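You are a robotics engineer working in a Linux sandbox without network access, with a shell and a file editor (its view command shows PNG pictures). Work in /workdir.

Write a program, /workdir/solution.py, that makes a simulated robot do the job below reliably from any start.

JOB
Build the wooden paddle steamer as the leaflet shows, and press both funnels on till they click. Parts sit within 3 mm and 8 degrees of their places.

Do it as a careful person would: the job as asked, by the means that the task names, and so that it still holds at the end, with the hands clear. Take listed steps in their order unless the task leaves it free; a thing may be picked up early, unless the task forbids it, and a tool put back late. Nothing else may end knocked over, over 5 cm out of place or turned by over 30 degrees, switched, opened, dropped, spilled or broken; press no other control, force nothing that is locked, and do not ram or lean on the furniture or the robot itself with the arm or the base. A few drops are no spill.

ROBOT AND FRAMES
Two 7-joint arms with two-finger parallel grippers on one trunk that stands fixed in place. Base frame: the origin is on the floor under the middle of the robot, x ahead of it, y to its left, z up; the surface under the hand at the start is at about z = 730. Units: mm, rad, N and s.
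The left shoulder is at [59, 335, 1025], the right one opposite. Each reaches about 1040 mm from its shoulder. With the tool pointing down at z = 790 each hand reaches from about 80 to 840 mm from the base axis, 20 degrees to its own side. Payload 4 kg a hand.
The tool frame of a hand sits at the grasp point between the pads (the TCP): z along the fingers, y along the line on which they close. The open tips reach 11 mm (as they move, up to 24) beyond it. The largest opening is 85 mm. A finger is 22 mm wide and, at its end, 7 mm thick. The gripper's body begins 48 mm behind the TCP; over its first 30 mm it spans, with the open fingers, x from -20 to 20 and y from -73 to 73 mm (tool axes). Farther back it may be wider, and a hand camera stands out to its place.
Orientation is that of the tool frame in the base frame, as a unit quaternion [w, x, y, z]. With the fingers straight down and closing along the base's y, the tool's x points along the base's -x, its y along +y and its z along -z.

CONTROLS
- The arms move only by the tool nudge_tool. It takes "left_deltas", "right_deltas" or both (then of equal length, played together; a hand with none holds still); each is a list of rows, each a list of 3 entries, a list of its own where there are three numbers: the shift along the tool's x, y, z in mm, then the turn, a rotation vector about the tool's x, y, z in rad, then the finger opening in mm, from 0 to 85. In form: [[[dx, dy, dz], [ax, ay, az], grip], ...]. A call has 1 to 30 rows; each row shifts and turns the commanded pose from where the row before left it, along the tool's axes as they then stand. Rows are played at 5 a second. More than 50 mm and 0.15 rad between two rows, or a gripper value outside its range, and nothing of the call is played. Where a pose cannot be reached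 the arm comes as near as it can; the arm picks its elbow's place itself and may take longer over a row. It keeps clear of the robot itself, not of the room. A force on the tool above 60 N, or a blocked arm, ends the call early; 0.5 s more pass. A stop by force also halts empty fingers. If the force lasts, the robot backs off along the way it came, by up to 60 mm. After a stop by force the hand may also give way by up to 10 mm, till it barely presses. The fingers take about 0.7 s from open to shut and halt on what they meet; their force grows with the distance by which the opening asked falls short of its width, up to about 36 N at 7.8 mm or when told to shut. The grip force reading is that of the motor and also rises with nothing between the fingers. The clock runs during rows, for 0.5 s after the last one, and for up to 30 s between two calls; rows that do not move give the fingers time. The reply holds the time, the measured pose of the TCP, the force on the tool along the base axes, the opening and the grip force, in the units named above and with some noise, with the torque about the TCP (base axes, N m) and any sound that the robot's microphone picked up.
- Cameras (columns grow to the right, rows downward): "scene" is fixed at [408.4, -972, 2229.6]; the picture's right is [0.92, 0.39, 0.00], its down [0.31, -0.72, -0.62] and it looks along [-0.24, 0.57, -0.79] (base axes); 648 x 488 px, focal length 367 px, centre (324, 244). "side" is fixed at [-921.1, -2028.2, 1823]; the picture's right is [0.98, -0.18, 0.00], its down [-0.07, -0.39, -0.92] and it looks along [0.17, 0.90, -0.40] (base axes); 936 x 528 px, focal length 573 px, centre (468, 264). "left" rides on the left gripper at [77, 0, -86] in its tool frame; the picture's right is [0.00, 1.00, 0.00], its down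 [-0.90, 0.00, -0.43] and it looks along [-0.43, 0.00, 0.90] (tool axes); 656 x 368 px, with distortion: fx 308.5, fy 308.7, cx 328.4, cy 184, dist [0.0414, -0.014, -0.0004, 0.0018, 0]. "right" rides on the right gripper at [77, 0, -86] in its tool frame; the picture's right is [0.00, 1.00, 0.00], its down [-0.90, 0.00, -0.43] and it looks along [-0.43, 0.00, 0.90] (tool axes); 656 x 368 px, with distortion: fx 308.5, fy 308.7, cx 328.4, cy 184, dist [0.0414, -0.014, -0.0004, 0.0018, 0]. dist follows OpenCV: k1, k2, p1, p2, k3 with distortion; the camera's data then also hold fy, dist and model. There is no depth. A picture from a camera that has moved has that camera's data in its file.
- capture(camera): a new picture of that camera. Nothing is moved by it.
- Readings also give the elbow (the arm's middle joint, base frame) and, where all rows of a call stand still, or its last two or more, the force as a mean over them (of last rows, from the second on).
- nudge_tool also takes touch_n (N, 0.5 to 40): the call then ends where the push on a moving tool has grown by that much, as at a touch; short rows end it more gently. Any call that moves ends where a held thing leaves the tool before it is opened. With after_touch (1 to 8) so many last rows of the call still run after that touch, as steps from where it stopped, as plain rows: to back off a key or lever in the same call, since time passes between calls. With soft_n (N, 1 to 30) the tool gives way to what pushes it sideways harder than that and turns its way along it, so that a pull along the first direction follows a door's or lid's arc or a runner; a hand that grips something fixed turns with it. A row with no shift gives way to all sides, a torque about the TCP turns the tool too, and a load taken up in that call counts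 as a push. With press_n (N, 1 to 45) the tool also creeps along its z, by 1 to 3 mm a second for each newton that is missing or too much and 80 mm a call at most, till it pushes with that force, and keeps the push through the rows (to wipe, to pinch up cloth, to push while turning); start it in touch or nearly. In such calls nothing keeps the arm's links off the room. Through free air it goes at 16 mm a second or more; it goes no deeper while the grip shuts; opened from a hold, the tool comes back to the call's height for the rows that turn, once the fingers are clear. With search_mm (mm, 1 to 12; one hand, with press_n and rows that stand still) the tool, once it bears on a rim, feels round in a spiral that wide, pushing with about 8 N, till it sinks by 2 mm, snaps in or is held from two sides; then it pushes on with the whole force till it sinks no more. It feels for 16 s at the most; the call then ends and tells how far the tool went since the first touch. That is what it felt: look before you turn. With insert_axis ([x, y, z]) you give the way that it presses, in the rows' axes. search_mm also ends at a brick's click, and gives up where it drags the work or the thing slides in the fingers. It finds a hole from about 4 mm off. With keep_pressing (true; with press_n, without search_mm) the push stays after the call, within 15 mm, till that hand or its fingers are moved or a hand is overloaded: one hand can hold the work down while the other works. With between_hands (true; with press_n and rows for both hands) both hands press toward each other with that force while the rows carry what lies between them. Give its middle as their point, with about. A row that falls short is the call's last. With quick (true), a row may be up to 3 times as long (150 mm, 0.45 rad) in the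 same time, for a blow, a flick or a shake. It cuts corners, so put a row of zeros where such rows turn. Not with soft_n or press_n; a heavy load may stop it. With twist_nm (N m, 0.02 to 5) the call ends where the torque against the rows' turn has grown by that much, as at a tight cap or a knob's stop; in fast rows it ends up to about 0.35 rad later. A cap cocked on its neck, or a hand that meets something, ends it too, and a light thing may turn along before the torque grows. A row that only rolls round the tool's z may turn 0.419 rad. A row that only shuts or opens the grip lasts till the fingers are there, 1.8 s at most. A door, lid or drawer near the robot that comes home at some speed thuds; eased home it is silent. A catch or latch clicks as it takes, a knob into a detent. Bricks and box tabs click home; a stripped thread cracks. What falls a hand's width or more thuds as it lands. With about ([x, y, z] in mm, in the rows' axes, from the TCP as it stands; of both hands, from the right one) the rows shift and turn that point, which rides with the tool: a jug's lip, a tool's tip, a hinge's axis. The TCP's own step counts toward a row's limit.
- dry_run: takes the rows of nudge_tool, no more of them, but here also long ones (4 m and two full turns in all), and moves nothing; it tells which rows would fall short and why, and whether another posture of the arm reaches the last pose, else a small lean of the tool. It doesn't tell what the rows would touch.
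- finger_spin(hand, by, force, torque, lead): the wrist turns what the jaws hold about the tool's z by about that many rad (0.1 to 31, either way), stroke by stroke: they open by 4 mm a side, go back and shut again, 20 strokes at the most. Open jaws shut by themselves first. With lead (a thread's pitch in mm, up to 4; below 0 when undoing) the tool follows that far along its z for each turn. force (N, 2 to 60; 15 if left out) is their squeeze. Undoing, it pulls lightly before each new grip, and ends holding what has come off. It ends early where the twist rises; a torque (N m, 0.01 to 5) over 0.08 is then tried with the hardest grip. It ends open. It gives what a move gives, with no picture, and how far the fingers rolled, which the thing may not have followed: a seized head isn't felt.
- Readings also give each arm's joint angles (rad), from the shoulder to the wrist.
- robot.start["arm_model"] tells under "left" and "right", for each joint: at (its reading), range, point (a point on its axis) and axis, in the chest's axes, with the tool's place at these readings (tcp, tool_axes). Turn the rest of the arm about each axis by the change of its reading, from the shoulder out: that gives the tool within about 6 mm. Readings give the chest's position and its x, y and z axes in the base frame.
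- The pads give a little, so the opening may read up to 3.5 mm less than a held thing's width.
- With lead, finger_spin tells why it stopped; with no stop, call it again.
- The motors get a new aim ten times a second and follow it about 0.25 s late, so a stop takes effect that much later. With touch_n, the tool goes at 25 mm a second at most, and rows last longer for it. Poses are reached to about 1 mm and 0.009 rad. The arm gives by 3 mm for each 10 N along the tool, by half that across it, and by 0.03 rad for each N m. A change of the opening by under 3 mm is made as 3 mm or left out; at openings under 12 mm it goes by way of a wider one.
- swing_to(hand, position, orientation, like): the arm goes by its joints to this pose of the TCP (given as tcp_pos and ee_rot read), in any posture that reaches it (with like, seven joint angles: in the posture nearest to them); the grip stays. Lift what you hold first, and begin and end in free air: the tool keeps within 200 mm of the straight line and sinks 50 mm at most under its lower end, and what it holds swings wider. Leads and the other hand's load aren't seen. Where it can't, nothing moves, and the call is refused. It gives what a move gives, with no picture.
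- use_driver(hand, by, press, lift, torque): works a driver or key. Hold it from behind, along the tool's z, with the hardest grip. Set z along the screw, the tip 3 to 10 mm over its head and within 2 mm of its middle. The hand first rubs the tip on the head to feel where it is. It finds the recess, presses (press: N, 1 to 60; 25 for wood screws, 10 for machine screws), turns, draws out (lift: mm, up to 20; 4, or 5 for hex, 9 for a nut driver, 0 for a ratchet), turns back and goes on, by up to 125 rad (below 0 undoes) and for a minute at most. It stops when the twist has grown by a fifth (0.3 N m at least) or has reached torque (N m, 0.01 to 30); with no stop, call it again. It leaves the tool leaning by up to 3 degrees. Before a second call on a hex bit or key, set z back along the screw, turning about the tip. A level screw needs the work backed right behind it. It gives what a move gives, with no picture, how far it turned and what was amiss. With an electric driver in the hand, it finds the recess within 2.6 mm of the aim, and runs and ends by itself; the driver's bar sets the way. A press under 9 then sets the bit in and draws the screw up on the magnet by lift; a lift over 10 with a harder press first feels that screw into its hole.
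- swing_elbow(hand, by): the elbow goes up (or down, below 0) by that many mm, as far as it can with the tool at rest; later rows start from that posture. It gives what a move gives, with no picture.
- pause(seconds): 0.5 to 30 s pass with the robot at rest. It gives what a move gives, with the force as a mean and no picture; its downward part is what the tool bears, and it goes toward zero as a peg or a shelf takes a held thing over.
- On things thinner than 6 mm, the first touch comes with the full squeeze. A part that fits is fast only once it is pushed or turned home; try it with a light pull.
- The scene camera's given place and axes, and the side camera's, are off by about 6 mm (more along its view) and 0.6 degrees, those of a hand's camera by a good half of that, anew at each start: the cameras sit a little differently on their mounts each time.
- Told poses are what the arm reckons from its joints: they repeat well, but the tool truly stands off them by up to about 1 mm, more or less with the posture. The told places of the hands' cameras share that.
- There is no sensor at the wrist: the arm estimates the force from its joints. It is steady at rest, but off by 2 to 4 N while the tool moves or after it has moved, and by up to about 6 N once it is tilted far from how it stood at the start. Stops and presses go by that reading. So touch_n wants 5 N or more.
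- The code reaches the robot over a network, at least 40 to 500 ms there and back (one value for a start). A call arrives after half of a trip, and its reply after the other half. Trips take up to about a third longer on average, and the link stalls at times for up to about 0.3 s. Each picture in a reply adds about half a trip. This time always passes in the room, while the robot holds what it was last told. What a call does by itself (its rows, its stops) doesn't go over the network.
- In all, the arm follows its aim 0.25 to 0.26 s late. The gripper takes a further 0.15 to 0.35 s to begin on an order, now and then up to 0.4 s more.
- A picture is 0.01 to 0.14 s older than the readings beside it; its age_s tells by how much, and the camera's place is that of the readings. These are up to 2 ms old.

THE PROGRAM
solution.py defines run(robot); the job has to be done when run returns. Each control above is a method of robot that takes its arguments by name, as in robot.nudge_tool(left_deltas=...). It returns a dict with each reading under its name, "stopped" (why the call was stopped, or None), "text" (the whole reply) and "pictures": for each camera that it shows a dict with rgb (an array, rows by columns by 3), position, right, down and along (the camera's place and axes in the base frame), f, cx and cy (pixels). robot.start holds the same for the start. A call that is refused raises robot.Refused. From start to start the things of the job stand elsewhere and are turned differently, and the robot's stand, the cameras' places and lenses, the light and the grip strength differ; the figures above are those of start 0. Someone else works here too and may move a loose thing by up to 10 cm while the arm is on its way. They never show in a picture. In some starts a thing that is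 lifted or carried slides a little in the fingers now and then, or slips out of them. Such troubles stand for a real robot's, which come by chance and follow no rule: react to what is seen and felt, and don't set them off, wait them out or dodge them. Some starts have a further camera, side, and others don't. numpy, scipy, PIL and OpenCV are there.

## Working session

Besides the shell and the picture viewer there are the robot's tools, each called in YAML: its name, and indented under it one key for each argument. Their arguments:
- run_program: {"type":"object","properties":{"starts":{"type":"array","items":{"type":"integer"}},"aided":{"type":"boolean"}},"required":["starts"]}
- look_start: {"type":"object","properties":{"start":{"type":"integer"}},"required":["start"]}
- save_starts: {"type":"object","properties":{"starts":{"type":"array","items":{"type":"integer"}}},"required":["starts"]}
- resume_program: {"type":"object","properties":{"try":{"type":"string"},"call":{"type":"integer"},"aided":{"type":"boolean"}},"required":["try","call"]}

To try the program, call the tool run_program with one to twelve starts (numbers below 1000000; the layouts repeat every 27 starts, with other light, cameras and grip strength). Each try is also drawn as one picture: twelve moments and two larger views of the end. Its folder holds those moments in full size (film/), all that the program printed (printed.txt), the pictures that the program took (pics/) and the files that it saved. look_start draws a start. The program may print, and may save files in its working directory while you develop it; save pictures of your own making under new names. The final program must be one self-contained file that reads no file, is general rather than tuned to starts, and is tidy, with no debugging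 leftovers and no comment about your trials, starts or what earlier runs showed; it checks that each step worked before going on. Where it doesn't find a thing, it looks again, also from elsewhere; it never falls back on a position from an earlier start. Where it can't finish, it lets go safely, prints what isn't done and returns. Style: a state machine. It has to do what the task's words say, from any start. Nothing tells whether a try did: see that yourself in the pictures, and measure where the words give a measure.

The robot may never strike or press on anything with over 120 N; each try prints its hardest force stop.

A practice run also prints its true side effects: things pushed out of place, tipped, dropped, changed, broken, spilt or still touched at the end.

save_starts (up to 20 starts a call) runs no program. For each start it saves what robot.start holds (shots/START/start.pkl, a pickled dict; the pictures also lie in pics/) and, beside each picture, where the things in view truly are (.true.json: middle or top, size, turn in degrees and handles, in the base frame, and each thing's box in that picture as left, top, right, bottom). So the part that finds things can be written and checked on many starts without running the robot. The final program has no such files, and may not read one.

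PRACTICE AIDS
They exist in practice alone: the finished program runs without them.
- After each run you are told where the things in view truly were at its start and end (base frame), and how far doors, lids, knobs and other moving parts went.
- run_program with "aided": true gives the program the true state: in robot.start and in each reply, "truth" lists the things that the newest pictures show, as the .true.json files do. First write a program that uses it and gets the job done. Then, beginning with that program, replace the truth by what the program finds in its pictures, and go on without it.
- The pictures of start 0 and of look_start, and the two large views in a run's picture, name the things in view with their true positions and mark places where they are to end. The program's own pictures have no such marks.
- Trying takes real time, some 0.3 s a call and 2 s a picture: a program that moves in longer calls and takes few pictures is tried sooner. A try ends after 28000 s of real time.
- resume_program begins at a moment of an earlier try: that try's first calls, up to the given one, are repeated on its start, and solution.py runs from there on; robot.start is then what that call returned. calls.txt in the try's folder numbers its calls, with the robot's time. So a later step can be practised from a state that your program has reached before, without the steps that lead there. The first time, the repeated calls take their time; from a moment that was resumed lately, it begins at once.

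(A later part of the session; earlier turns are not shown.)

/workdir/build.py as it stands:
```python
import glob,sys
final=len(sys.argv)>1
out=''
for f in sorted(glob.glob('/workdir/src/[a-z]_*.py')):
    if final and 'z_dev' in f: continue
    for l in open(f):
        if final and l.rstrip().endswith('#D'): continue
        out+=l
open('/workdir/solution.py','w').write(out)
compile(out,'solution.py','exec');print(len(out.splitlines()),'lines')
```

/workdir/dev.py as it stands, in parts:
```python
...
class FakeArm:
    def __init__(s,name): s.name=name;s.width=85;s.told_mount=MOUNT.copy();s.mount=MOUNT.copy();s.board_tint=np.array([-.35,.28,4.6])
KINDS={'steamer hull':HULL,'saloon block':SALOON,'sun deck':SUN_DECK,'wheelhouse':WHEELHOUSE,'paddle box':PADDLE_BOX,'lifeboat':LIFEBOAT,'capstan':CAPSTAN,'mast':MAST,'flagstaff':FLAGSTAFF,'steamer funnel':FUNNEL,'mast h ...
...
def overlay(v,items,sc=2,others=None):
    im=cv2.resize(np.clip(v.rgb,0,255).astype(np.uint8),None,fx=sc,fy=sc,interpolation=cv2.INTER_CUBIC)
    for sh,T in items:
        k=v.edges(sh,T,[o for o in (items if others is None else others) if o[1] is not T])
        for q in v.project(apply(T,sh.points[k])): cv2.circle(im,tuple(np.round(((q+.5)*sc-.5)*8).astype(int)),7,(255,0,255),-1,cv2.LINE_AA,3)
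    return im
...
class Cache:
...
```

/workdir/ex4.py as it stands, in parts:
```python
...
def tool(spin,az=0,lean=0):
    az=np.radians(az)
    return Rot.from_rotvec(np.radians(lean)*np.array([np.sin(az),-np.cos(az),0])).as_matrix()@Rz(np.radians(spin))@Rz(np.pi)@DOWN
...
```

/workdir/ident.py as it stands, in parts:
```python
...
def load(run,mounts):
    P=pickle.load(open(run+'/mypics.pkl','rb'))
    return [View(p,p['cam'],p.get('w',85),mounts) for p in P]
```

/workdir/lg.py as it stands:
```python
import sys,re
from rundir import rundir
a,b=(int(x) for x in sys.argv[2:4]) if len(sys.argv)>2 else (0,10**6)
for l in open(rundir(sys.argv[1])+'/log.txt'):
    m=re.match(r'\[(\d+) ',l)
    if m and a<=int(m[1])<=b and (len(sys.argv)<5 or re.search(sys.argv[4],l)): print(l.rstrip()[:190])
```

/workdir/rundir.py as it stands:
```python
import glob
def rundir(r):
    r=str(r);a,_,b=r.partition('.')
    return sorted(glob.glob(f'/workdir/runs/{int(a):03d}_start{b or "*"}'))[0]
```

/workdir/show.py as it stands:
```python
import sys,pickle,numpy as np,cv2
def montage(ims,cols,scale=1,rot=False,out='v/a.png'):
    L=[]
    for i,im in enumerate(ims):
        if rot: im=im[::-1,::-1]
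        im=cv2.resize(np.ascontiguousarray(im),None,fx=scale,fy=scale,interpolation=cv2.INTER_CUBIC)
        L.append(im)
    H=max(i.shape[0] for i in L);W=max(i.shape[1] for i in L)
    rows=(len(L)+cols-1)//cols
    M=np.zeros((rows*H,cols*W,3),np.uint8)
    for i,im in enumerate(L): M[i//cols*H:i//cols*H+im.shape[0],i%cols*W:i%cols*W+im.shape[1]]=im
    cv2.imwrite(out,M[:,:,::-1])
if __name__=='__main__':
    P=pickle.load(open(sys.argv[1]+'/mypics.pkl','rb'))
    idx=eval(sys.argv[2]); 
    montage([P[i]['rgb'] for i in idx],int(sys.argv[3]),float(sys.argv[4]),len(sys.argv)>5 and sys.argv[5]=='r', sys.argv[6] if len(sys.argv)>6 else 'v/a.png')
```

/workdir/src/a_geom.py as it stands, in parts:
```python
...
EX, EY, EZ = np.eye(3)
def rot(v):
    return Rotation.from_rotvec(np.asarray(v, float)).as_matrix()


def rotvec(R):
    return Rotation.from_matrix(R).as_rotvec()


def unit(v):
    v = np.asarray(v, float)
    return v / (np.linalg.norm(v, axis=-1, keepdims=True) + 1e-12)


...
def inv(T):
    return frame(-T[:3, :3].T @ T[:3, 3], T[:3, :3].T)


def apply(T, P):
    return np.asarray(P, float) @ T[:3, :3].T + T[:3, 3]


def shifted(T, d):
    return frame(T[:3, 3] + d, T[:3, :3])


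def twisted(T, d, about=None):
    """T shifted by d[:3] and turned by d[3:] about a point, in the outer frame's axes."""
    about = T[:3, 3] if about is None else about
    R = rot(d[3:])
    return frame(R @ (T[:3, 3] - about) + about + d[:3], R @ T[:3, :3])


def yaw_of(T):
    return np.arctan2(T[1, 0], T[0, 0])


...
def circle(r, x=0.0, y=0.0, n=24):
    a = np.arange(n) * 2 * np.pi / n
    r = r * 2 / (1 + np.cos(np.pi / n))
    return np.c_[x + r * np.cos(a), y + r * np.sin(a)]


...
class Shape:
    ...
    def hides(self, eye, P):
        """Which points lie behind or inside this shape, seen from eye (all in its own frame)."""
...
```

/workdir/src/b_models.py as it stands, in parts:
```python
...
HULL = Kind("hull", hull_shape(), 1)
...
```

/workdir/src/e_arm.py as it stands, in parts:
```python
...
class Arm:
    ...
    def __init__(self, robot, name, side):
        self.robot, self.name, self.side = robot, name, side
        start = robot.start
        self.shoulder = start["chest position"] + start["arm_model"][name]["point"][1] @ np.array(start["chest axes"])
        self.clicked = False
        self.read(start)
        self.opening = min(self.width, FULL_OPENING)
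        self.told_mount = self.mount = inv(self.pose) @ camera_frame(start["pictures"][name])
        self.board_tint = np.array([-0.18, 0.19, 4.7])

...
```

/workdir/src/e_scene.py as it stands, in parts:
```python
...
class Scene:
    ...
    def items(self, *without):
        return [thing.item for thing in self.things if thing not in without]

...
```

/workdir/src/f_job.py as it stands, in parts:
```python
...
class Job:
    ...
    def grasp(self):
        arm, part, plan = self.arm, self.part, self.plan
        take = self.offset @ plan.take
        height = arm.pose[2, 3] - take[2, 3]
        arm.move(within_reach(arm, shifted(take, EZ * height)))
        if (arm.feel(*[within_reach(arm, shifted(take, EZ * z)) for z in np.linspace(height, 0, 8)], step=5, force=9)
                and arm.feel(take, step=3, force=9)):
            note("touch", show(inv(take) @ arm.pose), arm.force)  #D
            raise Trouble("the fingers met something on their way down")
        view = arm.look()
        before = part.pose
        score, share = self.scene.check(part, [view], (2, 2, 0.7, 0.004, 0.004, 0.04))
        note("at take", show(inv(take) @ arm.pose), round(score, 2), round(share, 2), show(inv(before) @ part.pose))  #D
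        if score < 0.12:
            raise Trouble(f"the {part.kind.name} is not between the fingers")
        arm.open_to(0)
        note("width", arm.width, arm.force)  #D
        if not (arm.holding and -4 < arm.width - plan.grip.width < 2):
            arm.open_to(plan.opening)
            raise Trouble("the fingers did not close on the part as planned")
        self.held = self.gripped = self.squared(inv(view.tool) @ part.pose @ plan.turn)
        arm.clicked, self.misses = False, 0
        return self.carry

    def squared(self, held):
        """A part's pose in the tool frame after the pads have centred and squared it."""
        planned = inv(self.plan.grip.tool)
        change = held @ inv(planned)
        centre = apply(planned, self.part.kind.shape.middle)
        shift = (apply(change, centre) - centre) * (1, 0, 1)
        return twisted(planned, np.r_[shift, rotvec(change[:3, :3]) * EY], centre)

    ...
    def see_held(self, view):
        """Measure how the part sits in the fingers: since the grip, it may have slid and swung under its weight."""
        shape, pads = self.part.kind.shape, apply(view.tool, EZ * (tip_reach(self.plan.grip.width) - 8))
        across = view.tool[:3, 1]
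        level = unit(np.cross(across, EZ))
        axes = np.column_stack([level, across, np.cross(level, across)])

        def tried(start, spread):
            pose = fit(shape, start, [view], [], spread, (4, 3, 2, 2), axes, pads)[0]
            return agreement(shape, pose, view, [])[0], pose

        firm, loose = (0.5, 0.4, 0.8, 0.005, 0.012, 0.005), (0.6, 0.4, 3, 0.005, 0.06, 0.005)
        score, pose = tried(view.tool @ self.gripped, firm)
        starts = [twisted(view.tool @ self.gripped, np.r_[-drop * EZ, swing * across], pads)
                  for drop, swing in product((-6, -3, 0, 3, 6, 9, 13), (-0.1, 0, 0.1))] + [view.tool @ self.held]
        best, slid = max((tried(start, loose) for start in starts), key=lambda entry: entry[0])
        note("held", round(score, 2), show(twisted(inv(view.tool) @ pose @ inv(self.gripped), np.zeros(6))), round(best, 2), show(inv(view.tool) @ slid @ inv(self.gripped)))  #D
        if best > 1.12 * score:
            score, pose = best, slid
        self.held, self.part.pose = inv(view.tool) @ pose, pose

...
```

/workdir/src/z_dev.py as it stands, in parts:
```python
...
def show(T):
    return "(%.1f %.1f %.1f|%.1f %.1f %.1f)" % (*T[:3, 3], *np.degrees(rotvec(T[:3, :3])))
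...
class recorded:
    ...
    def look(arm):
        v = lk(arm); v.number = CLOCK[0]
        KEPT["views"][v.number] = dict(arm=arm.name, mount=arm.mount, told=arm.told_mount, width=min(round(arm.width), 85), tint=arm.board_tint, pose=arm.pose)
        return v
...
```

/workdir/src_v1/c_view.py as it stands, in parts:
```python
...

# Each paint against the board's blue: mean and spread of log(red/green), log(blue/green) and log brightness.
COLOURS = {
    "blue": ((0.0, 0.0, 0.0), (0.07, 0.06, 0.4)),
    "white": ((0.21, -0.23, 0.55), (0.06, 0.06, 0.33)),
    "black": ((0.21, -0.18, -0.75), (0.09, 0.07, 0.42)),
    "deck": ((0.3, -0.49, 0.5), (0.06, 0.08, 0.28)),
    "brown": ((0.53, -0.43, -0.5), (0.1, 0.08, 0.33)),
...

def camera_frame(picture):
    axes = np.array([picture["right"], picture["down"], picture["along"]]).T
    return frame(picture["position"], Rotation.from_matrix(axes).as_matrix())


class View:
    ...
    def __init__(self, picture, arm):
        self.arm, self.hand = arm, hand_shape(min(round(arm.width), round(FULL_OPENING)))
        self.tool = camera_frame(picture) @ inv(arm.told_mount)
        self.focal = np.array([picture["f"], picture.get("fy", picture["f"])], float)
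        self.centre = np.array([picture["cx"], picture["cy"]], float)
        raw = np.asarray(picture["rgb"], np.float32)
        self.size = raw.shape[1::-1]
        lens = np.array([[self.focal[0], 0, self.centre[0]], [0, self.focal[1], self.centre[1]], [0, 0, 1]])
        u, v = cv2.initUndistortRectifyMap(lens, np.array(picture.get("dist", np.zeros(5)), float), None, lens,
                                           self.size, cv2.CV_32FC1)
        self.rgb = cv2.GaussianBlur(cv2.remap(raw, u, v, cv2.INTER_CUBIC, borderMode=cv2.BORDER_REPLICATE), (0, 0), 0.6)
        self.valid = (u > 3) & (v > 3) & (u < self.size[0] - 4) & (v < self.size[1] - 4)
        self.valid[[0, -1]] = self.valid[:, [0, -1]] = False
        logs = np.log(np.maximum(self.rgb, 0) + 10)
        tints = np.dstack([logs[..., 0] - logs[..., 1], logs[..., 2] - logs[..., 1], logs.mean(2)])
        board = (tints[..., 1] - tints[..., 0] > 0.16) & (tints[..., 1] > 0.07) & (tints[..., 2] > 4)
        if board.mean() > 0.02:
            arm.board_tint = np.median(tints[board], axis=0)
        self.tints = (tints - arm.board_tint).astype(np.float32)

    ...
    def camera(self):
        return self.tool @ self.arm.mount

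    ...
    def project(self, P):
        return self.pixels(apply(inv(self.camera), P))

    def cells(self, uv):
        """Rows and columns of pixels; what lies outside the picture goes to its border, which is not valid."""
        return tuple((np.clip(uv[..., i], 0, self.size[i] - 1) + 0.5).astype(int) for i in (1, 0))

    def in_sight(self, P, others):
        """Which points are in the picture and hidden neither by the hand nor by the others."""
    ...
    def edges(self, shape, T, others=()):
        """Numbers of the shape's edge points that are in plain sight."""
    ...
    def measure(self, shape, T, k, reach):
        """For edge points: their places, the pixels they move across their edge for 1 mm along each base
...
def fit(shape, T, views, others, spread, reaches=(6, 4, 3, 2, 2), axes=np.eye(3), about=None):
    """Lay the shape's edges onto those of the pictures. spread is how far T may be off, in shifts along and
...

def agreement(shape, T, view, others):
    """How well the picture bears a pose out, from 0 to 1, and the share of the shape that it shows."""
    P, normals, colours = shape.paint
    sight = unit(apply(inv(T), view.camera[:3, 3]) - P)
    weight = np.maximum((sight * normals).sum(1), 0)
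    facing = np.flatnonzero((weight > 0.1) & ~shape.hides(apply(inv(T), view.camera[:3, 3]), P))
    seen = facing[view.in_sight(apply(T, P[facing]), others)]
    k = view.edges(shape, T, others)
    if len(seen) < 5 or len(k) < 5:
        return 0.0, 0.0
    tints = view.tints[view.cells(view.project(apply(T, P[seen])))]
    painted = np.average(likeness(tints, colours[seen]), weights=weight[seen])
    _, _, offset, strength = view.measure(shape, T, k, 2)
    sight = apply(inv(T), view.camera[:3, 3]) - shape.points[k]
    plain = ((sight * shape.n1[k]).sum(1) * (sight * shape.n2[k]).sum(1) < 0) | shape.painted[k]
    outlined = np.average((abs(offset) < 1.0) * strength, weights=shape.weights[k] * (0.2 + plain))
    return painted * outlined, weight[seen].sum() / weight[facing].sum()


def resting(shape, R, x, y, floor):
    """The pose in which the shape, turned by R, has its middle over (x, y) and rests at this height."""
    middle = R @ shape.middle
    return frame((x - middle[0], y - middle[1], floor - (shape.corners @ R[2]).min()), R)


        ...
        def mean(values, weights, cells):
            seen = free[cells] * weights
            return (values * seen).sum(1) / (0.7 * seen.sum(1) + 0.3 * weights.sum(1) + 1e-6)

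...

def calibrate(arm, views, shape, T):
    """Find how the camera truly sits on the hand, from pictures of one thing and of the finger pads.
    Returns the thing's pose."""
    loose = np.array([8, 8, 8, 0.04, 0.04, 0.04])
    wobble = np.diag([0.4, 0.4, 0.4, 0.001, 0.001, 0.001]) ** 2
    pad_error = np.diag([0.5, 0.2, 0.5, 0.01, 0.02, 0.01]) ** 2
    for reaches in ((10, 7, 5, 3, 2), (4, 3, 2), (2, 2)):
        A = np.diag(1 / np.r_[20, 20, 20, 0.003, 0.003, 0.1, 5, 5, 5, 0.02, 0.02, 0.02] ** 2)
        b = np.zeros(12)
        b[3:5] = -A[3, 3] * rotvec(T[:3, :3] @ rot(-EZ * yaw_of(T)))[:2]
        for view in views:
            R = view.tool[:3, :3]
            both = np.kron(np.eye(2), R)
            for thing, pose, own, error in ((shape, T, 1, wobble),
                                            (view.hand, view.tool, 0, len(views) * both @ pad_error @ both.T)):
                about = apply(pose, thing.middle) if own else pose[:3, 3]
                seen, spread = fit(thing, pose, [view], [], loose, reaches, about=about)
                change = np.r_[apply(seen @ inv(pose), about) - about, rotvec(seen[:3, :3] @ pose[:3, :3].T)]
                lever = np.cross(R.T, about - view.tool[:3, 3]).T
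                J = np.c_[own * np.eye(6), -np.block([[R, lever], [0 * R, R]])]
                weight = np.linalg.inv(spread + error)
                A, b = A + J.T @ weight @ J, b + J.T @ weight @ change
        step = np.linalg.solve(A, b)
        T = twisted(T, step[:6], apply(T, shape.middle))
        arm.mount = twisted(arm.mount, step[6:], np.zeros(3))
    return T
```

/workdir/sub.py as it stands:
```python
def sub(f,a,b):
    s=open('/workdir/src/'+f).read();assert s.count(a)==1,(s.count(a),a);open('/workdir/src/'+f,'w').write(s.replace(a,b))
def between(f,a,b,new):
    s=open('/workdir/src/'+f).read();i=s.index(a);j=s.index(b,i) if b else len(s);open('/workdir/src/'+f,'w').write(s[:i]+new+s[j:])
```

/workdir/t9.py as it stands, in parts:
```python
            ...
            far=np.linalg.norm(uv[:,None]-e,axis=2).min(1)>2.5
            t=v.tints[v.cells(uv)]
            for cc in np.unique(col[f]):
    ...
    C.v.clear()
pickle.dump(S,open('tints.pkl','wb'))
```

View /workdir/v/a.png

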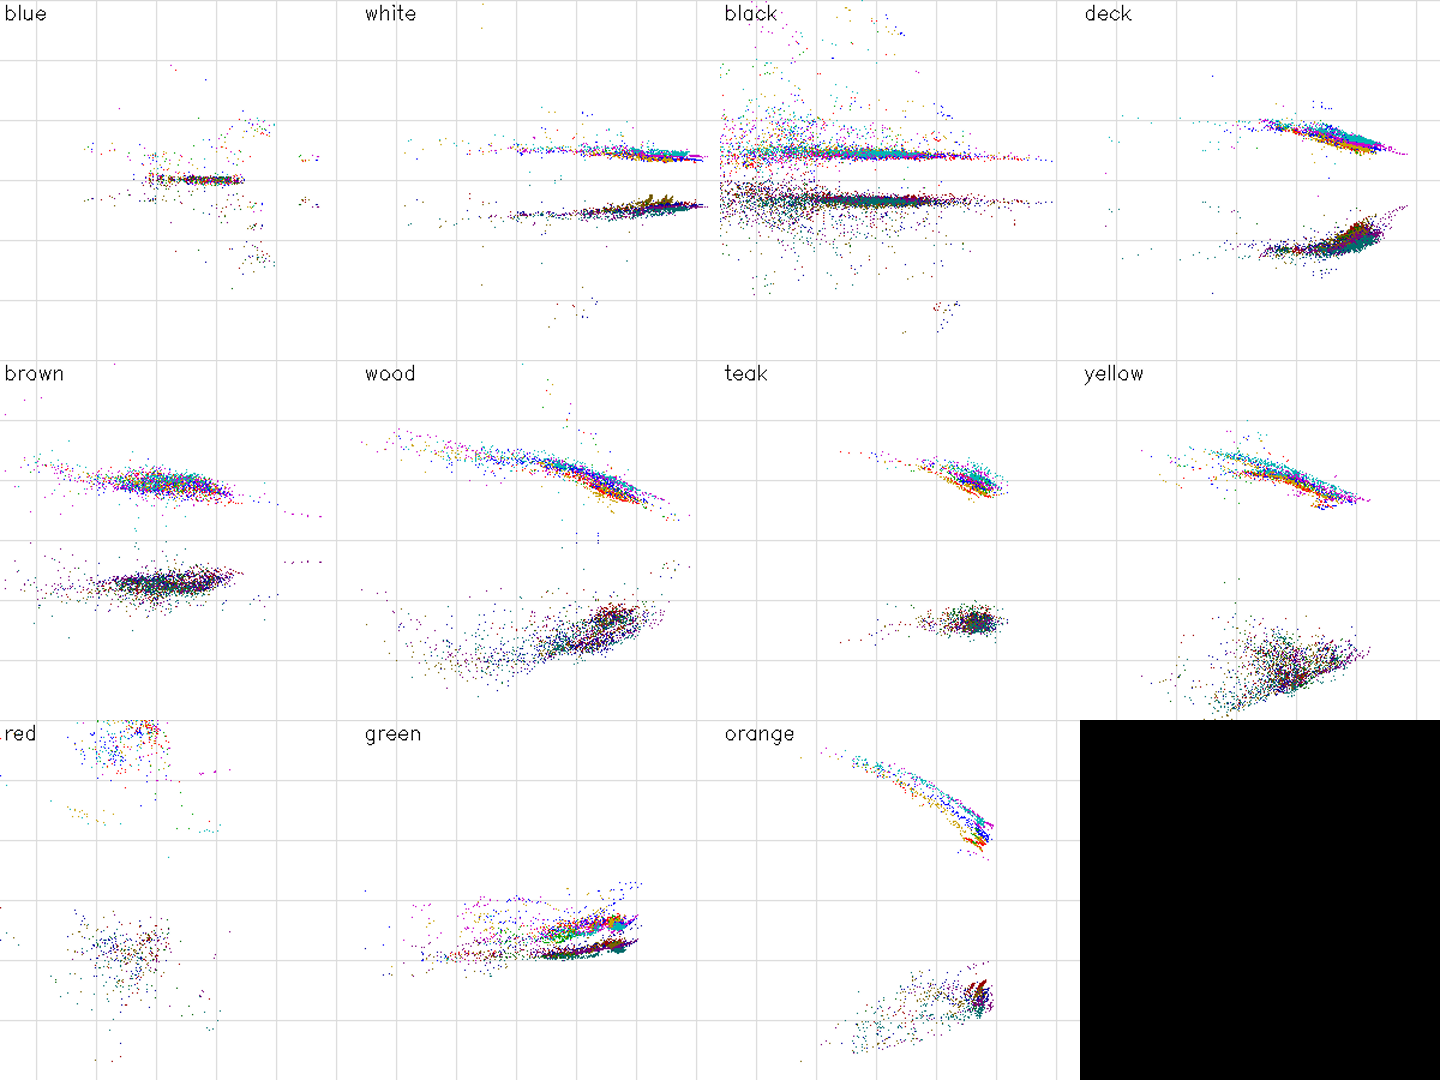

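```bash
cd /workdir && sed -i 's/t=v.tints\[v.cells(uv)\]/t=v.rgb[v.cells(uv)];bt=v.arm.board_tint;g=bt[2]-(bt[0]+bt[1])\/3;brd=np.exp([g+bt[0],g,g+bt[1]])-10;t=np.c_[t,np.tile(brd,(len(t),1))]/' t9.py && python t9.py && cat > t10.py <<'E'
from dev import *
from scipy.optimize import minimize
S=pickle.load(open('tints.pkl','rb'));N=list(COLOURS)
X={N[c]:np.vstack(S[c]) for c in S if S[c]}
def tint(rgb,p):
    a,b,c=p;L=np.log(np.maximum(rgb,0)+abs(a))-b*np.log(255+abs(c)-np.minimum(rgb,255))
    return np.c_[L[:,0]-L[:,1],L[:,2]-L[:,1],L.mean(1)]
def rel(x,p): return tint(x[:,:3],p)-tint(x[:,3:6],p)
def cost(p):
    T={k:rel(x,p) for k,x in X.items() if k in('white','deck','wood','teak','yellow','green','orange','brown','black')}
    M=np.array([np.median(t[:,:2],0) for t in T.values()])
    sp=np.array([np.percentile(abs(t[:,:2]-m),80,axis=0) for t,m in zip(T.values(),M)])
    return np.log(sp).mean()-np.log(M.std(0)).mean()
print(cost((10,0,30)))
for p0 in((10,.5,30),(20,1,60)):
    r=minimize(cost,p0,method='Nelder-Mead');print(r.x,r.fun)
for p in [(10,.5,20),(10,.7,25),(15,.7,25),(20,.7,25),(15,.6,15),(20,1,40),(15,1,50)]: print(p,cost(p))
p=r.x;ims=[]
pal=[(255,0,0),(0,160,0),(0,0,255),(200,160,0),(200,0,200),(0,180,180),(0,0,0)]
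for name,x in X.items():
    T=rel(x,p);im=np.full((300,300,3),255,np.uint8)
    for g in np.arange(-2,2.1,.5): cv2.line(im,(0,int(150-g*70)),(300,int(150-g*70)),(220,220,220));cv2.line(im,(int(150+g*60),0),(int(150+g*60),300),(220,220,220))
    for t,y in zip(T,x):
        for j in(0,1): cv2.circle(im,(int(150+t[2]*60),int(150-t[j]*70)),0,pal[int(y[6])-1] if j==0 else tuple(int(.6*q) for q in pal[int(y[6])-1]))
    cv2.putText(im,name,(3,16),0,.55,(0,0,0),1);ims.append(im)
montage(ims,4,1.1)
E
python t10.py
```

```text
-1.0909977633275527
[10.88  0.5  28.98] -1.3795087044893504
[14.47  0.48 32.21] -1.383253860731665
(10, 0.5, 20) -1.3721354124929204
(10, 0.7, 25) -1.3442954144393002
(15, 0.7, 25) -1.3208252487354248
(20, 0.7, 25) -1.2879498920752155
(15, 0.6, 15) -1.3106272888979722
(20, 1, 40) -1.2470123817672687
(15, 1, 50) -1.3145162249773816
```

View /workdir/v/a.png

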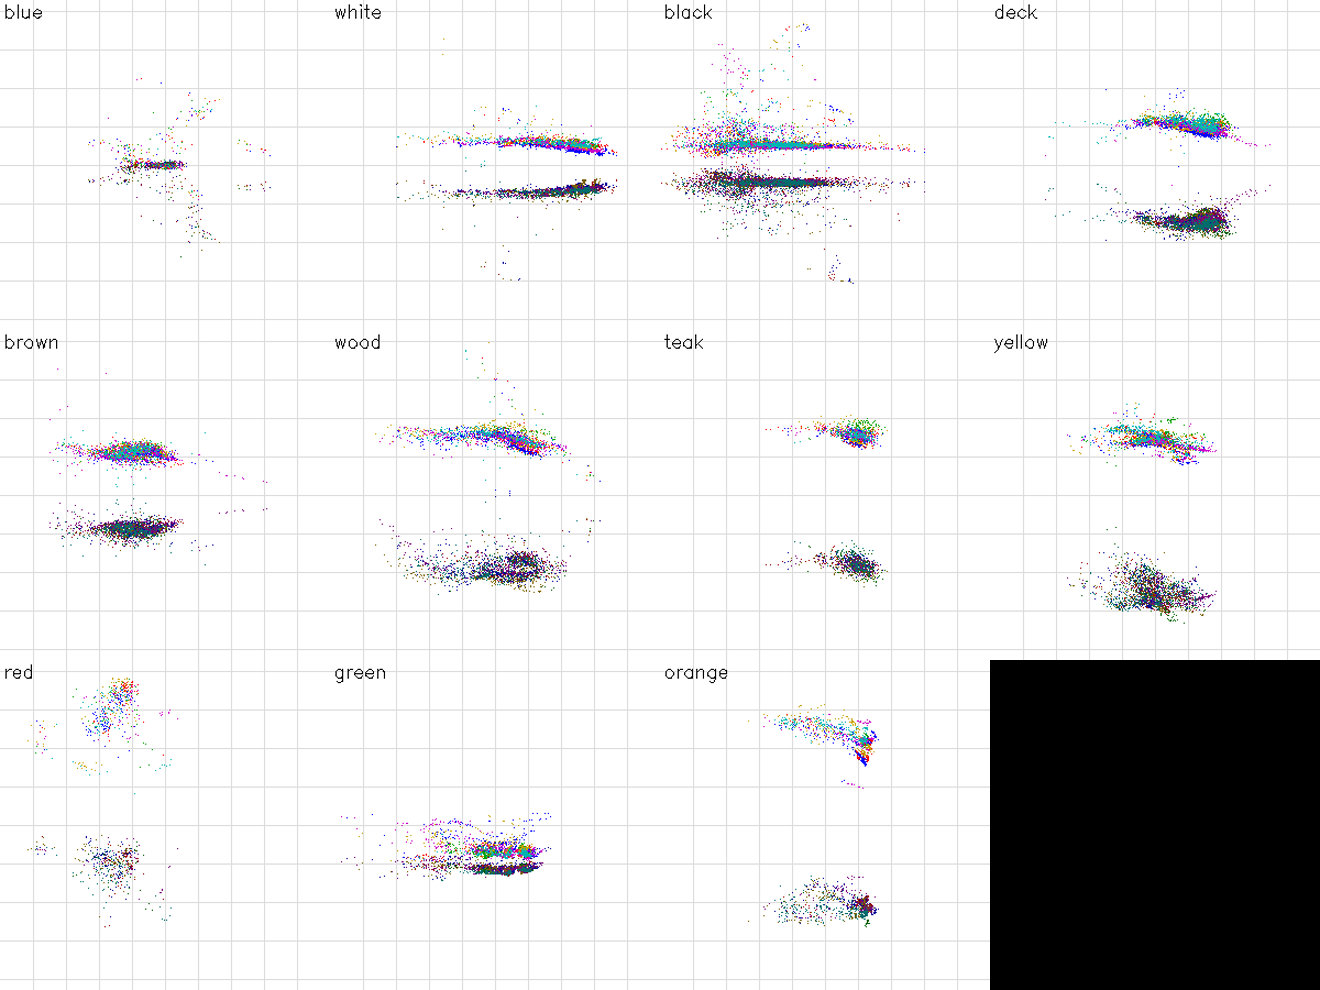

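```bash
cd /workdir && cat >> t10.py <<'E'
for name,x in X.items():
    T=rel(x,(12,.5,30));print(name,len(T),*[np.percentile(T[:,j],[3,16,50,84,97]) for j in range(3)])
B=np.unique(np.vstack([x[:,3:6] for x in X.values()]),axis=0);print(np.percentile(tint(B,(12,.5,30)),[0,5,50,95,100],axis=0))
for n in ('wood','red','yellow','black','green'):
  for k in np.unique(X[n][:,7]): x=X[n][X[n][:,7]==k];print(n,list(ALL)[int(k)],len(x),np.median(rel(x,(12,.5,30)),0))
E
python t10.py | tail -32
```

```text
blue 550 [-0.05 -0.03  0.01  0.26  0.73] [-0.91 -0.26 -0.02  0.02  0.04] [-0.73 -0.48 -0.06  0.23  0.73]
white 2941 [0.17 0.21 0.27 0.33 0.38] [-0.44 -0.39 -0.34 -0.29 -0.24] [-0.5   0.46  1.19  1.48  1.65]
black 6230 [0.19 0.24 0.26 0.31 0.61] [-0.51 -0.28 -0.24 -0.2  -0.13] [-1.9  -1.36 -0.68 -0.3   0.12]
deck 4073 [0.39 0.45 0.51 0.58 0.65] [-0.89 -0.83 -0.76 -0.69 -0.6 ] [-0.18  0.31  0.72  0.92  1.07]
brown 2658 [0.43 0.5  0.56 0.63 0.69] [-0.61 -0.52 -0.45 -0.39 -0.33] [-1.28 -0.8  -0.5  -0.17  0.05]
wood 2398 [0.57 0.65 0.76 0.84 0.92] [-1.19 -1.11 -1.01 -0.86 -0.69] [-1.17 -0.35  0.25  0.57  0.87]
teak 1325 [0.68 0.73 0.8  0.88 0.98] [-1.1  -1.02 -0.94 -0.86 -0.76] [-0.1   0.29  0.49  0.64  0.77]
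yellow 2491 [0.5  0.63 0.73 0.82 0.91] [-1.55 -1.48 -1.34 -1.15 -0.98] [-0.69 -0.32 -0.01  0.4   0.7 ]
red 544 [0.79 1.28 1.6  1.81 1.93] [-1.   -0.71 -0.52 -0.36 -0.24] [-1.94 -1.09 -0.78 -0.55 -0.16]
green 2471 [-0.44 -0.4  -0.35 -0.28 -0.02] [-0.66 -0.62 -0.59 -0.54 -0.46] [-1.   -0.24  0.26  0.51  0.59]
orange 1200 [0.86 0.99 1.16 1.35 1.45] [-1.3  -1.19 -1.1  -0.99 -0.82] [-0.63 -0.12  0.56  0.67  0.74]
[[-0.31  0.13  1.7 ]
 [-0.27  0.14  1.85]
 [-0.22  0.25  2.12]
 [-0.15  0.3   2.41]
 [-0.12  0.32  2.61]]
wood mast 815 [ 0.76 -1.05  0.25]
wood flagstaff 804 [ 0.8  -1.06 -0.15]
wood hull 129 [ 0.76 -0.95  0.08]
wood mast holder 650 [ 0.71 -0.88  0.44]
red funnel 482 [ 1.66 -0.53 -0.73]
red flagstaff 62 [ 1.28 -0.4  -1.08]
yellow funnel 2274 [ 0.74 -1.36 -0.03]
yellow paddle box 217 [ 0.52 -1.26  0.37]
black saloon block 42 [ 0.33 -0.41 -0.69]
black wheelhouse 45 [ 0.17 -0.12 -1.21]
black funnel 2500 [ 0.26 -0.23 -0.88]
black paddle box 2175 [ 0.26 -0.23 -0.54]
black sun deck 39 [ 0.83 -0.59 -1.55]
black hull 1429 [ 0.27 -0.24 -0.47]
green wheelhouse 1425 [-0.35 -0.59  0.22]
green capstan 1046 [-0.35 -0.57  0.4 ]
```

```bash
cd /workdir && cp -r src src_v2 && cat > e1.py <<'E'
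from sub import *
between('c_view.py',"# Each paint against","def camera_frame",'''# Each paint against the board's blue: log(red/green) and log(blue/green), their spreads, and the range of log brightness.
COLOURS = {
    "blue": ((0.0, 0.0), (0.07, 0.06), (-0.7, 0.4)),
    "white": ((0.27, -0.34), (0.07, 0.06), (0.2, 1.7)),
    "black": ((0.27, -0.24), (0.08, 0.07), (-2.2, -0.1)),
    "deck": ((0.51, -0.76), (0.08, 0.09), (0.1, 1.1)),
    "brown": ((0.56, -0.45), (0.09, 0.08), (-1.2, 0.0)),
    "wood": ((0.77, -1.0), (0.1, 0.14), (-1.0, 0.8)),
    "teak": ((0.8, -0.94), (0.09, 0.1), (-0.3, 0.8)),
    "yellow": ((0.71, -1.33), (0.12, 0.17), (-0.7, 0.7)),
    "red": ((1.5, -0.5), (0.3, 0.2), (-1.5, 0.0)),
    "green": ((-0.32, -0.58), (0.12, 0.07), (-0.9, 0.7)),
    "orange": ((1.17, -1.09), (0.17, 0.12), (-0.6, 0.8)),
}
HUES, HUE_SPREADS, SHADES = (np.array(column, np.float32) for column in zip(*COLOURS.values()))


def tints_of(rgb):
    """Hue and brightness with the camera's tone curve undone, so that shade leaves the hue alone."""
    rgb = np.clip(rgb, 0, 255)
    logs = np.log(rgb + 12) - 0.5 * np.log(285 - rgb)
    return np.dstack([logs[..., 0] - logs[..., 1], logs[..., 2] - logs[..., 1], logs.mean(2)])


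def likeness(tints, colour):
    """From 0 to 1, how well tints fit the paints with these numbers."""
    shade = tints[..., 2] - np.clip(tints[..., 2], SHADES[colour][..., 0], SHADES[colour][..., 1])
    misfit = (((tints[..., :2] - HUES[colour]) / HUE_SPREADS[colour]) ** 2).sum(-1) + (shade / 0.2) ** 2
    return 1 / (1 + (misfit / 6) ** 3)


''')
between('c_view.py',"        logs = np.log(np.maximum(self.rgb, 0) + 10)","        if board.mean()",'''        tints = tints_of(self.rgb)
        board = (tints[..., 1] - tints[..., 0] > 0.21) & (tints[..., 1] > 0.08) & (tints[..., 2] > 1.2)
''')
sub('e_arm.py',"np.array([-0.18, 0.19, 4.7])","np.array([-0.22, 0.25, 2.1])")
between('c_view.py',"def agreement(","def resting",'''def outlined(shape, T, view, others):
    """For the edge points in sight: how well the picture shows an edge there, and how much each counts."""
    k = view.edges(shape, T, others)
    if not len(k):
        return np.zeros((2, 0))
    _, _, offset, strength = view.measure(shape, T, k, 2)
    sight = apply(inv(T), view.camera[:3, 3]) - shape.points[k]
    plain = ((sight * shape.n1[k]).sum(1) * (sight * shape.n2[k]).sum(1) < 0) | shape.painted[k]
    return (abs(offset) < 1.0) * strength, shape.weights[k] * (0.2 + plain)


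def agreement(shape, T, view, others):
    """How well the picture bears a pose out, from 0 to 1, and the share of the shape that it shows."""
    P, normals, colours = shape.paint
    sight = unit(apply(inv(T), view.camera[:3, 3]) - P)
    weight = np.maximum((sight * normals).sum(1), 0)
    facing = np.flatnonzero((weight > 0.1) & ~shape.hides(apply(inv(T), view.camera[:3, 3]), P))
    seen = facing[view.in_sight(apply(T, P[facing]), others)]
    edged, counts = outlined(shape, T, view, others)
    if len(seen) < 5 or len(edged) < 5:
        return 0.0, 0.0
    tints = view.tints[view.cells(view.project(apply(T, P[seen])))]
    painted = np.average(likeness(tints, colours[seen]), weights=weight[seen])
    return painted * np.average(edged, weights=counts), weight[seen].sum() / weight[facing].sum()


def shifts_in_picture(view, step, count):
    """A square grid of shifts across the camera's line of sight."""
    grid = step * np.arange(-count, count + 1)
    return [view.camera[:3, :2] @ shift for shift in product(grid, grid)]


''')
between('c_view.py',"def calibrate(",None,'''def find_pads(arm, views):
    """Shift the camera on the hand to where its pictures show the finger pads."""
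    view, spread = views[-1], (2, 2, 2, 0.001, 0.001, 0.001)

    def tried(shift):
        pose = fit(view.hand, shifted(view.tool, shift), [view], [], spread, (5, 4, 3, 2))[0]
        held = inv(view.tool) @ pose
        return sum(np.dot(*outlined(v.hand, v.tool @ held, v, [])) for v in views), held

    held = max(map(tried, shifts_in_picture(view, 2.5, 3)), key=lambda entry: entry[0])[1]
    arm.mount = inv(held) @ arm.mount


def calibrate(arm, views, shape, T):
    """Find how the camera truly sits on the hand, from pictures of one thing and of the finger pads.
    Returns the thing's pose."""
    loose = np.array([8, 8, 8, 0.04, 0.04, 0.04])
    wobble = np.diag([0.4, 0.4, 0.4, 0.001, 0.001, 0.001]) ** 2
    pad_error = np.diag([0.5, 0.2, 0.5, 0.01, 0.02, 0.01]) ** 2
    find_pads(arm, views)
    for count in (1, 1, 0):
        A = np.diag(1 / np.r_[20, 20, 5, 0.003, 0.003, 0.1, 5, 5, 5, 0.02, 0.02, 0.02] ** 2)
        b = np.zeros(12)
        b[3:5] = -A[3, 3] * rotvec(T[:3, :3] @ rot(-EZ * yaw_of(T)))[:2]
        for view in views:
            R, middle = view.tool[:3, :3], apply(T, shape.middle)
            both = np.kron(np.eye(2), R)
            fits = [fit(shape, shifted(T, shift), [view], [], loose, (7, 5, 3, 2) if count else (2, 2))
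                    for shift in shifts_in_picture(view, 5, count)]
            thing = max(fits, key=lambda entry: agreement(shape, entry[0], view, [])[0])
            pads = fit(view.hand, view.tool, [view], [], loose, (3, 2, 2), about=view.tool[:3, 3])
            for (seen, spread), pose, about, own, error in (
                    (thing, T, middle, 1, wobble),
                    (pads, view.tool, view.tool[:3, 3], 0, len(views) * both @ pad_error @ both.T)):
                change = np.r_[apply(seen @ inv(pose), about) - about, rotvec(seen[:3, :3] @ pose[:3, :3].T)]
                lever = np.cross(R.T, about - view.tool[:3, 3]).T
                J = np.c_[own * np.eye(6), -np.block([[R, lever], [0 * R, R]])]
                weight = np.linalg.inv(spread + error)
                A, b = A + J.T @ weight @ J, b + J.T @ weight @ change
        step = np.linalg.solve(A, b)
        T = twisted(T, step[:6], apply(T, shape.middle))
        arm.mount = twisted(arm.mount, step[6:], np.zeros(3))
    return T
''')
E
python e1.py
sed -i 's/s.board_tint=np.array(\[-.35,.28,4.6\])/s.board_tint=np.array([-.22,.25,2.1])/; s/a.board_tint=d\[.tint.\]/a.board_tint=d["tint"] if d["tint"][2]<3.5 else a.board_tint/' dev.py
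cat > t11.py <<'E'
from dev import *
for run in sys.argv[1:]:
    C=Cache(run);H=[f for c in sorted(C.d['fits']) for f in C.d['fits'][c] if f[0]=='hull'];H0=max(H[:5],key=lambda f:f[4][0])[1]
    for arm in('right','left'):
        cs=[c for c,v in C.d['views'].items() if v['arm']==arm][:4];V=[C.view(c) for c in cs];a=V[0].arm;old=a.mount
        for v in V: v.arm=a
        a.mount=a.told_mount;t=time.process_time()
        T=calibrate(a,V,HULL.shape,H0)
        print(run,arm,'old',old[:3,3],'new',a.mount[:3,3],np.degrees(rotvec(a.mount[:3,:3]@a.told_mount[:3,:3].T)),show(T),np.array([agreement(HULL.shape,T,v,[])[0] for v in V]),np.array([np.average(*outlined(v.hand,v.tool,v,[])[:1]) for v in V]),'%.1fs'%(time.process_time()-t))
        H0=T
E
python t11.py 14.1 14.2 14.3 14.4 14.5 14.6
```

```text
14.1 right old [ 80.61   1.23 -91.28] new [ 80.59   1.17 -88.17] [ 0.31 -0.49 -0.13] (608.8 -31.4 735.1|0.1 0.1 -92.7) [0.53 0.82 0.45 0.69] [0.79 0.76 0.79 0.8 ] 2.0s
14.1 left old [ 76.39   0.87 -80.91] new [ 77.04   1.6  -82.57] [-0.26 -0.29  0.14] (607.9 -31.4 739.5|0.0 0.1 -92.8) [0.68 0.78 0.74 0.69] [0.67 0.61 0.41 0.5 ] 1.9s
14.2 right old [ 75.22   0.38 -85.99] new [ 75.07   3.36 -85.33] [-0.12  0.08 -0.36] (607.1 82.0 739.0|0.1 0.1 -82.0) [0.65 0.78 0.7  0.71] [0.91 0.88 0.97 0.93] 2.1s
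14.2 left old [ 76.43  -0.29 -89.7 ] new [ 76.4   -0.33 -91.  ] [-0.03 -0.24  0.39] (607.9 80.5 738.6|-0.1 -0.1 -82.3) [0.62 0.51 0.67 0.72] [0.89 0.86 0.97 0.91] 2.0s
14.3 right old [ 74.35   0.69 -84.77] new [ 73.73   0.88 -85.87] [-0.04 -0.22  0.14] (616.0 -27.0 738.3|0.0 0.1 -92.6) [0.57 0.67 0.65 0.63] [0.92 0.89 0.96 0.97] 2.3s
14.3 left old [ 74.68   0.62 -83.24] new [ 74.52   0.82 -83.09] [-0.02  0.1  -0.29] (616.7 -25.7 738.3|0.1 0.0 -92.6) [0.62 0.8  0.74 0.71] [0.86 0.82 0.88 0.87] 2.3s
14.4 right old [ 74.28  -0.88 -85.48] new [ 73.59  -1.53 -84.18] [ 0.05 -0.04  0.17] (617.7 34.7 738.1|0.1 0.1 93.9) [0.35 0.33 0.42 0.5 ] [0.86 0.93 0.81 0.87] 2.1s
14.4 left old [ 80.98   0.3  -88.13] new [ 81.37   0.4  -86.88] [-0.07 -0.25 -0.08] (617.4 35.6 736.4|0.2 -0.1 94.0) [0.37 0.53 0.51 0.54] [0.74 0.71 0.74 0.73] 2.1s
14.5 right old [ 75.55   0.87 -86.88] new [ 75.55   0.86 -86.88] [0.41 0.09 0.06] (614.4 -88.7 738.2|-0.1 0.1 -99.7) [0.65 0.75 0.73 0.73] [0.95 0.91 1.   0.98] 1.9s
14.5 left old [ 76.11   1.44 -79.99] new [ 76.74   2.29 -78.89] [ 0.37 -0.03  0.54] (613.2 -88.4 739.1|-0.1 0.2 -99.7) [0.69 0.78 0.67 0.75] [0.54 0.57 0.54 0.68] 1.7s
14.6 right old [ 75.94  -1.58 -88.71] new [ 76.28  -3.05 -79.2 ] [ 0.17  0.06 -0.06] (612.6 93.9 740.7|-0.1 -0.0 -80.1) [0.65 0.8  0.67 0.7 ] [0.42 0.39 0.4  0.42] 1.6s
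14.6 left old [ 77.39   0.98 -87.11] new [ 76.66   1.57 -84.96] [-0.36 -0.19  0.16] (611.9 93.7 738.8|-0.1 0.0 -80.1) [0.59 0.69 0.61 0.68] [0.94 0.88 0.94 0.92] 1.6s
```

```bash
cd /workdir && python lg.py 14.4 0 20; cat > t8.py <<'E'
from dev import *
ims=[]
for run,arm in(('14.6','right'),('14.5','left'),('14.1','left')):
    C=Cache(run);H0=[f for c in sorted(C.d['fits']) for f in C.d['fits'][c] if f[0]=='hull' and c>32][0][1]
    cs=[c for c,v in C.d['views'].items() if v['arm']==arm][:4];V=[C.view(c) for c in cs];a=V[0].arm
    for v in V: v.arm=a
    a.mount=a.told_mount;find_pads(a,V);print(a.mount[:3,3],[np.average(*outlined(v.hand,v.tool,v,[])[:1]) for v in V],[C.d['views'][c]['width'] for c in cs])
    for i in range(2):
        v=V[-1];im=overlay(v,[(v.hand,v.tool)],4,[]);ims+=[im[840:1340,640:1000],im[840:1340,1630:1990]]
        a.mount=a.told_mount;calibrate(a,V,HULL.shape,H0)
    print(a.mount[:3,3])
montage(ims,6,.7)
E
python t8.py
```

```text
[7 18s] board [674.  35.] [323. 760.] 4
[7 18s] search hull [0.22 0.19 0.12 0.09 0.05]
[10 22s] search hull [0.73 0.22 0.19 0.16 0.16 0.12]
[10 22s] search leaflet [0.66 0.47 0.16 0.05 0.01 0.  ]
[19 39s] right mount [ 74.28  -0.88 -85.48] [ 0.14 -0.01  0.2 ] hull (617.8 35.1 739.5|-0.0 0.1 -86.1) [array([0.73, 0.97]), array([0.74, 0.59]), array([0.72, 0.67]), array([0.69, 0.72])]
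[ 79.52  -5.38 -81.46] [np.float32(0.6943395), np.float32(0.63562703), np.float32(0.6713141), np.float32(0.636213)] [85, 85, 85, 85]
[ 76.27  -3.04 -80.12]
[ 79.63   2.92 -82.29] [np.float32(0.7021706), np.float32(0.6440174), np.float32(0.6726483), np.float32(0.7037037)] [85, 85, 85, 85]
[ 76.74   2.31 -78.8 ]
[ 79.57   3.74 -86.25] [np.float32(0.712963), np.float32(0.65275276), np.float32(0.6627411), np.float32(0.712963)] [85, 85, 85, 85]
[ 77.04   1.61 -82.85]
```

View /workdir/v/a.png

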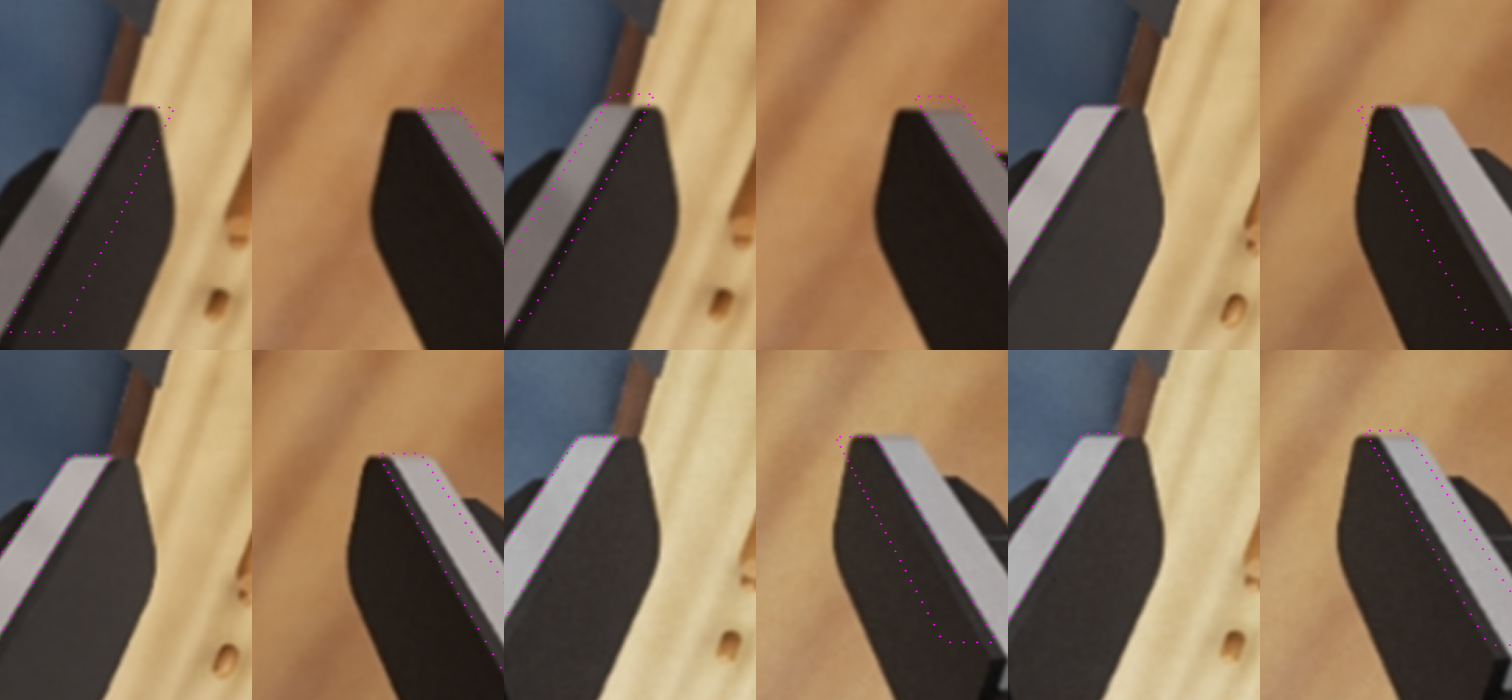

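```bash
cd /workdir && cat > e1.py <<'E'
from sub import *
sub('c_view.py',"    held = max(map(tried, shifts_in_picture(view, 2.5, 3)), key=lambda entry: entry[0])[1]\n",
"""    shifts = [shift + depth * view.camera[:3, 2] for shift in shifts_in_picture(view, 2.7, 3) for depth in range(-15, 16, 5)]
    held = max(map(tried, shifts), key=lambda entry: entry[0])[1]
""")
E
python e1.py; sed -i "s/H0=max(H\[:5\],key=lambda f:f\[4\]\[0\])\[1\]/H0=shifted([f for c in sorted(C.d['fits']) for f in C.d['fits'][c] if f[0]=='hull' and c>36][0][1],np.array([5,-4,0]))/" t11.py; python t11.py 14.1 14.2 14.3 14.4 14.5 14.6
```

```text
14.1 right old [ 80.61   1.23 -91.28] new [ 80.64   1.23 -91.24] [ 0.27 -0.38 -0.05] (608.5 -31.4 737.8|0.0 0.1 -92.8) [0.66 0.8  0.78 0.76] [0.9  0.91 0.96 0.96] 3.8s
14.1 left old [ 76.39   0.87 -80.91] new [ 76.39   0.86 -80.9 ] [-0.35 -0.26  0.14] (608.0 -31.3 737.7|-0.0 0.0 -92.9) [0.66 0.78 0.68 0.69] [0.91 0.85 0.95 0.95] 3.4s
14.2 right old [ 75.22   0.38 -85.99] new [ 75.06   3.36 -85.33] [-0.12  0.09 -0.36] (607.1 82.0 739.0|0.1 0.1 -82.0) [0.65 0.78 0.7  0.7 ] [0.9  0.88 0.97 0.93] 3.0s
14.2 left old [ 76.43  -0.29 -89.7 ] new [ 76.4   -0.33 -91.  ] [-0.03 -0.24  0.39] (607.9 80.5 738.6|-0.1 -0.1 -82.3) [0.62 0.51 0.67 0.72] [0.89 0.86 0.97 0.91] 2.9s
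14.3 right old [ 74.35   0.69 -84.77] new [ 73.73   0.88 -85.87] [-0.04 -0.22  0.14] (616.0 -27.0 738.3|0.0 0.1 -92.6) [0.57 0.67 0.66 0.63] [0.92 0.89 0.96 0.97] 2.9s
14.3 left old [ 74.68   0.62 -83.24] new [ 74.52   0.79 -82.53] [-0.04  0.08 -0.27] (616.8 -25.7 737.8|0.0 0.0 -92.6) [0.61 0.8  0.73 0.69] [0.93 0.94 0.98 0.98] 2.9s
14.4 right old [ 74.28  -0.88 -85.48] new [ 73.72  -1.53 -84.1 ] [ 0.06 -0.06  0.16] (617.7 34.7 738.1|-0.1 0.1 -86.1) [0.65 0.71 0.77 0.72] [0.94 0.99 0.87 0.95] 3.0s
14.4 left old [ 80.98   0.3  -88.13] new [ 80.99   0.3  -88.13] [-0.1  -0.09 -0.09] (617.5 35.4 737.5|-0.0 0.1 -86.0) [0.69 0.82 0.73 0.8 ] [0.93 0.94 0.96 0.96] 3.1s
14.5 right old [ 75.55   0.87 -86.88] new [ 75.55   0.86 -86.89] [0.41 0.09 0.06] (614.4 -88.7 738.2|-0.1 0.1 -99.7) [0.65 0.75 0.73 0.73] [0.95 0.91 1.   0.98] 3.0s
14.5 left old [ 76.11   1.44 -79.99] new [ 76.06   1.53 -77.19] [0.26 0.02 0.58] (613.3 -88.3 737.3|-0.1 0.1 -99.8) [0.72 0.78 0.74 0.75] [0.94 0.9  0.95 0.92] 3.0s
14.6 right old [ 75.94  -1.58 -88.71] new [ 75.72  -2.61 -76.55] [ 0.26  0.03 -0.17] (612.6 93.7 738.1|-0.1 0.0 -79.9) [0.62 0.8  0.69 0.66] [0.91 0.9  0.88 0.91] 2.8s
14.6 left old [ 77.39   0.98 -87.11] new [ 76.67   1.57 -84.96] [-0.36 -0.19  0.16] (611.9 93.7 738.8|-0.1 -0.0 -80.1) [0.59 0.69 0.61 0.68] [0.94 0.88 0.94 0.92] 3.0s
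```

```bash
cd /workdir && cat > e1.py <<'E'
from sub import *
sub('f_job.py',"if best > 1.12 * score:","if best > max(1.2 * score, 0.3):")
sub('f_job.py',"firm, loose = (0.5, 0.4, 0.8, 0.005, 0.012, 0.005), (0.6, 0.4, 3, 0.005, 0.06, 0.005)","firm, loose = (0.5, 0.6, 0.8, 0.005, 0.012, 0.005), (0.6, 0.6, 3, 0.005, 0.06, 0.005)")
sub('f_job.py',"        self.held = self.gripped = self.squared(","        arm.look()  #D\n        self.held = self.gripped = self.squared(")
E
python e1.py; python build.py
```

```text
1666 lines
```

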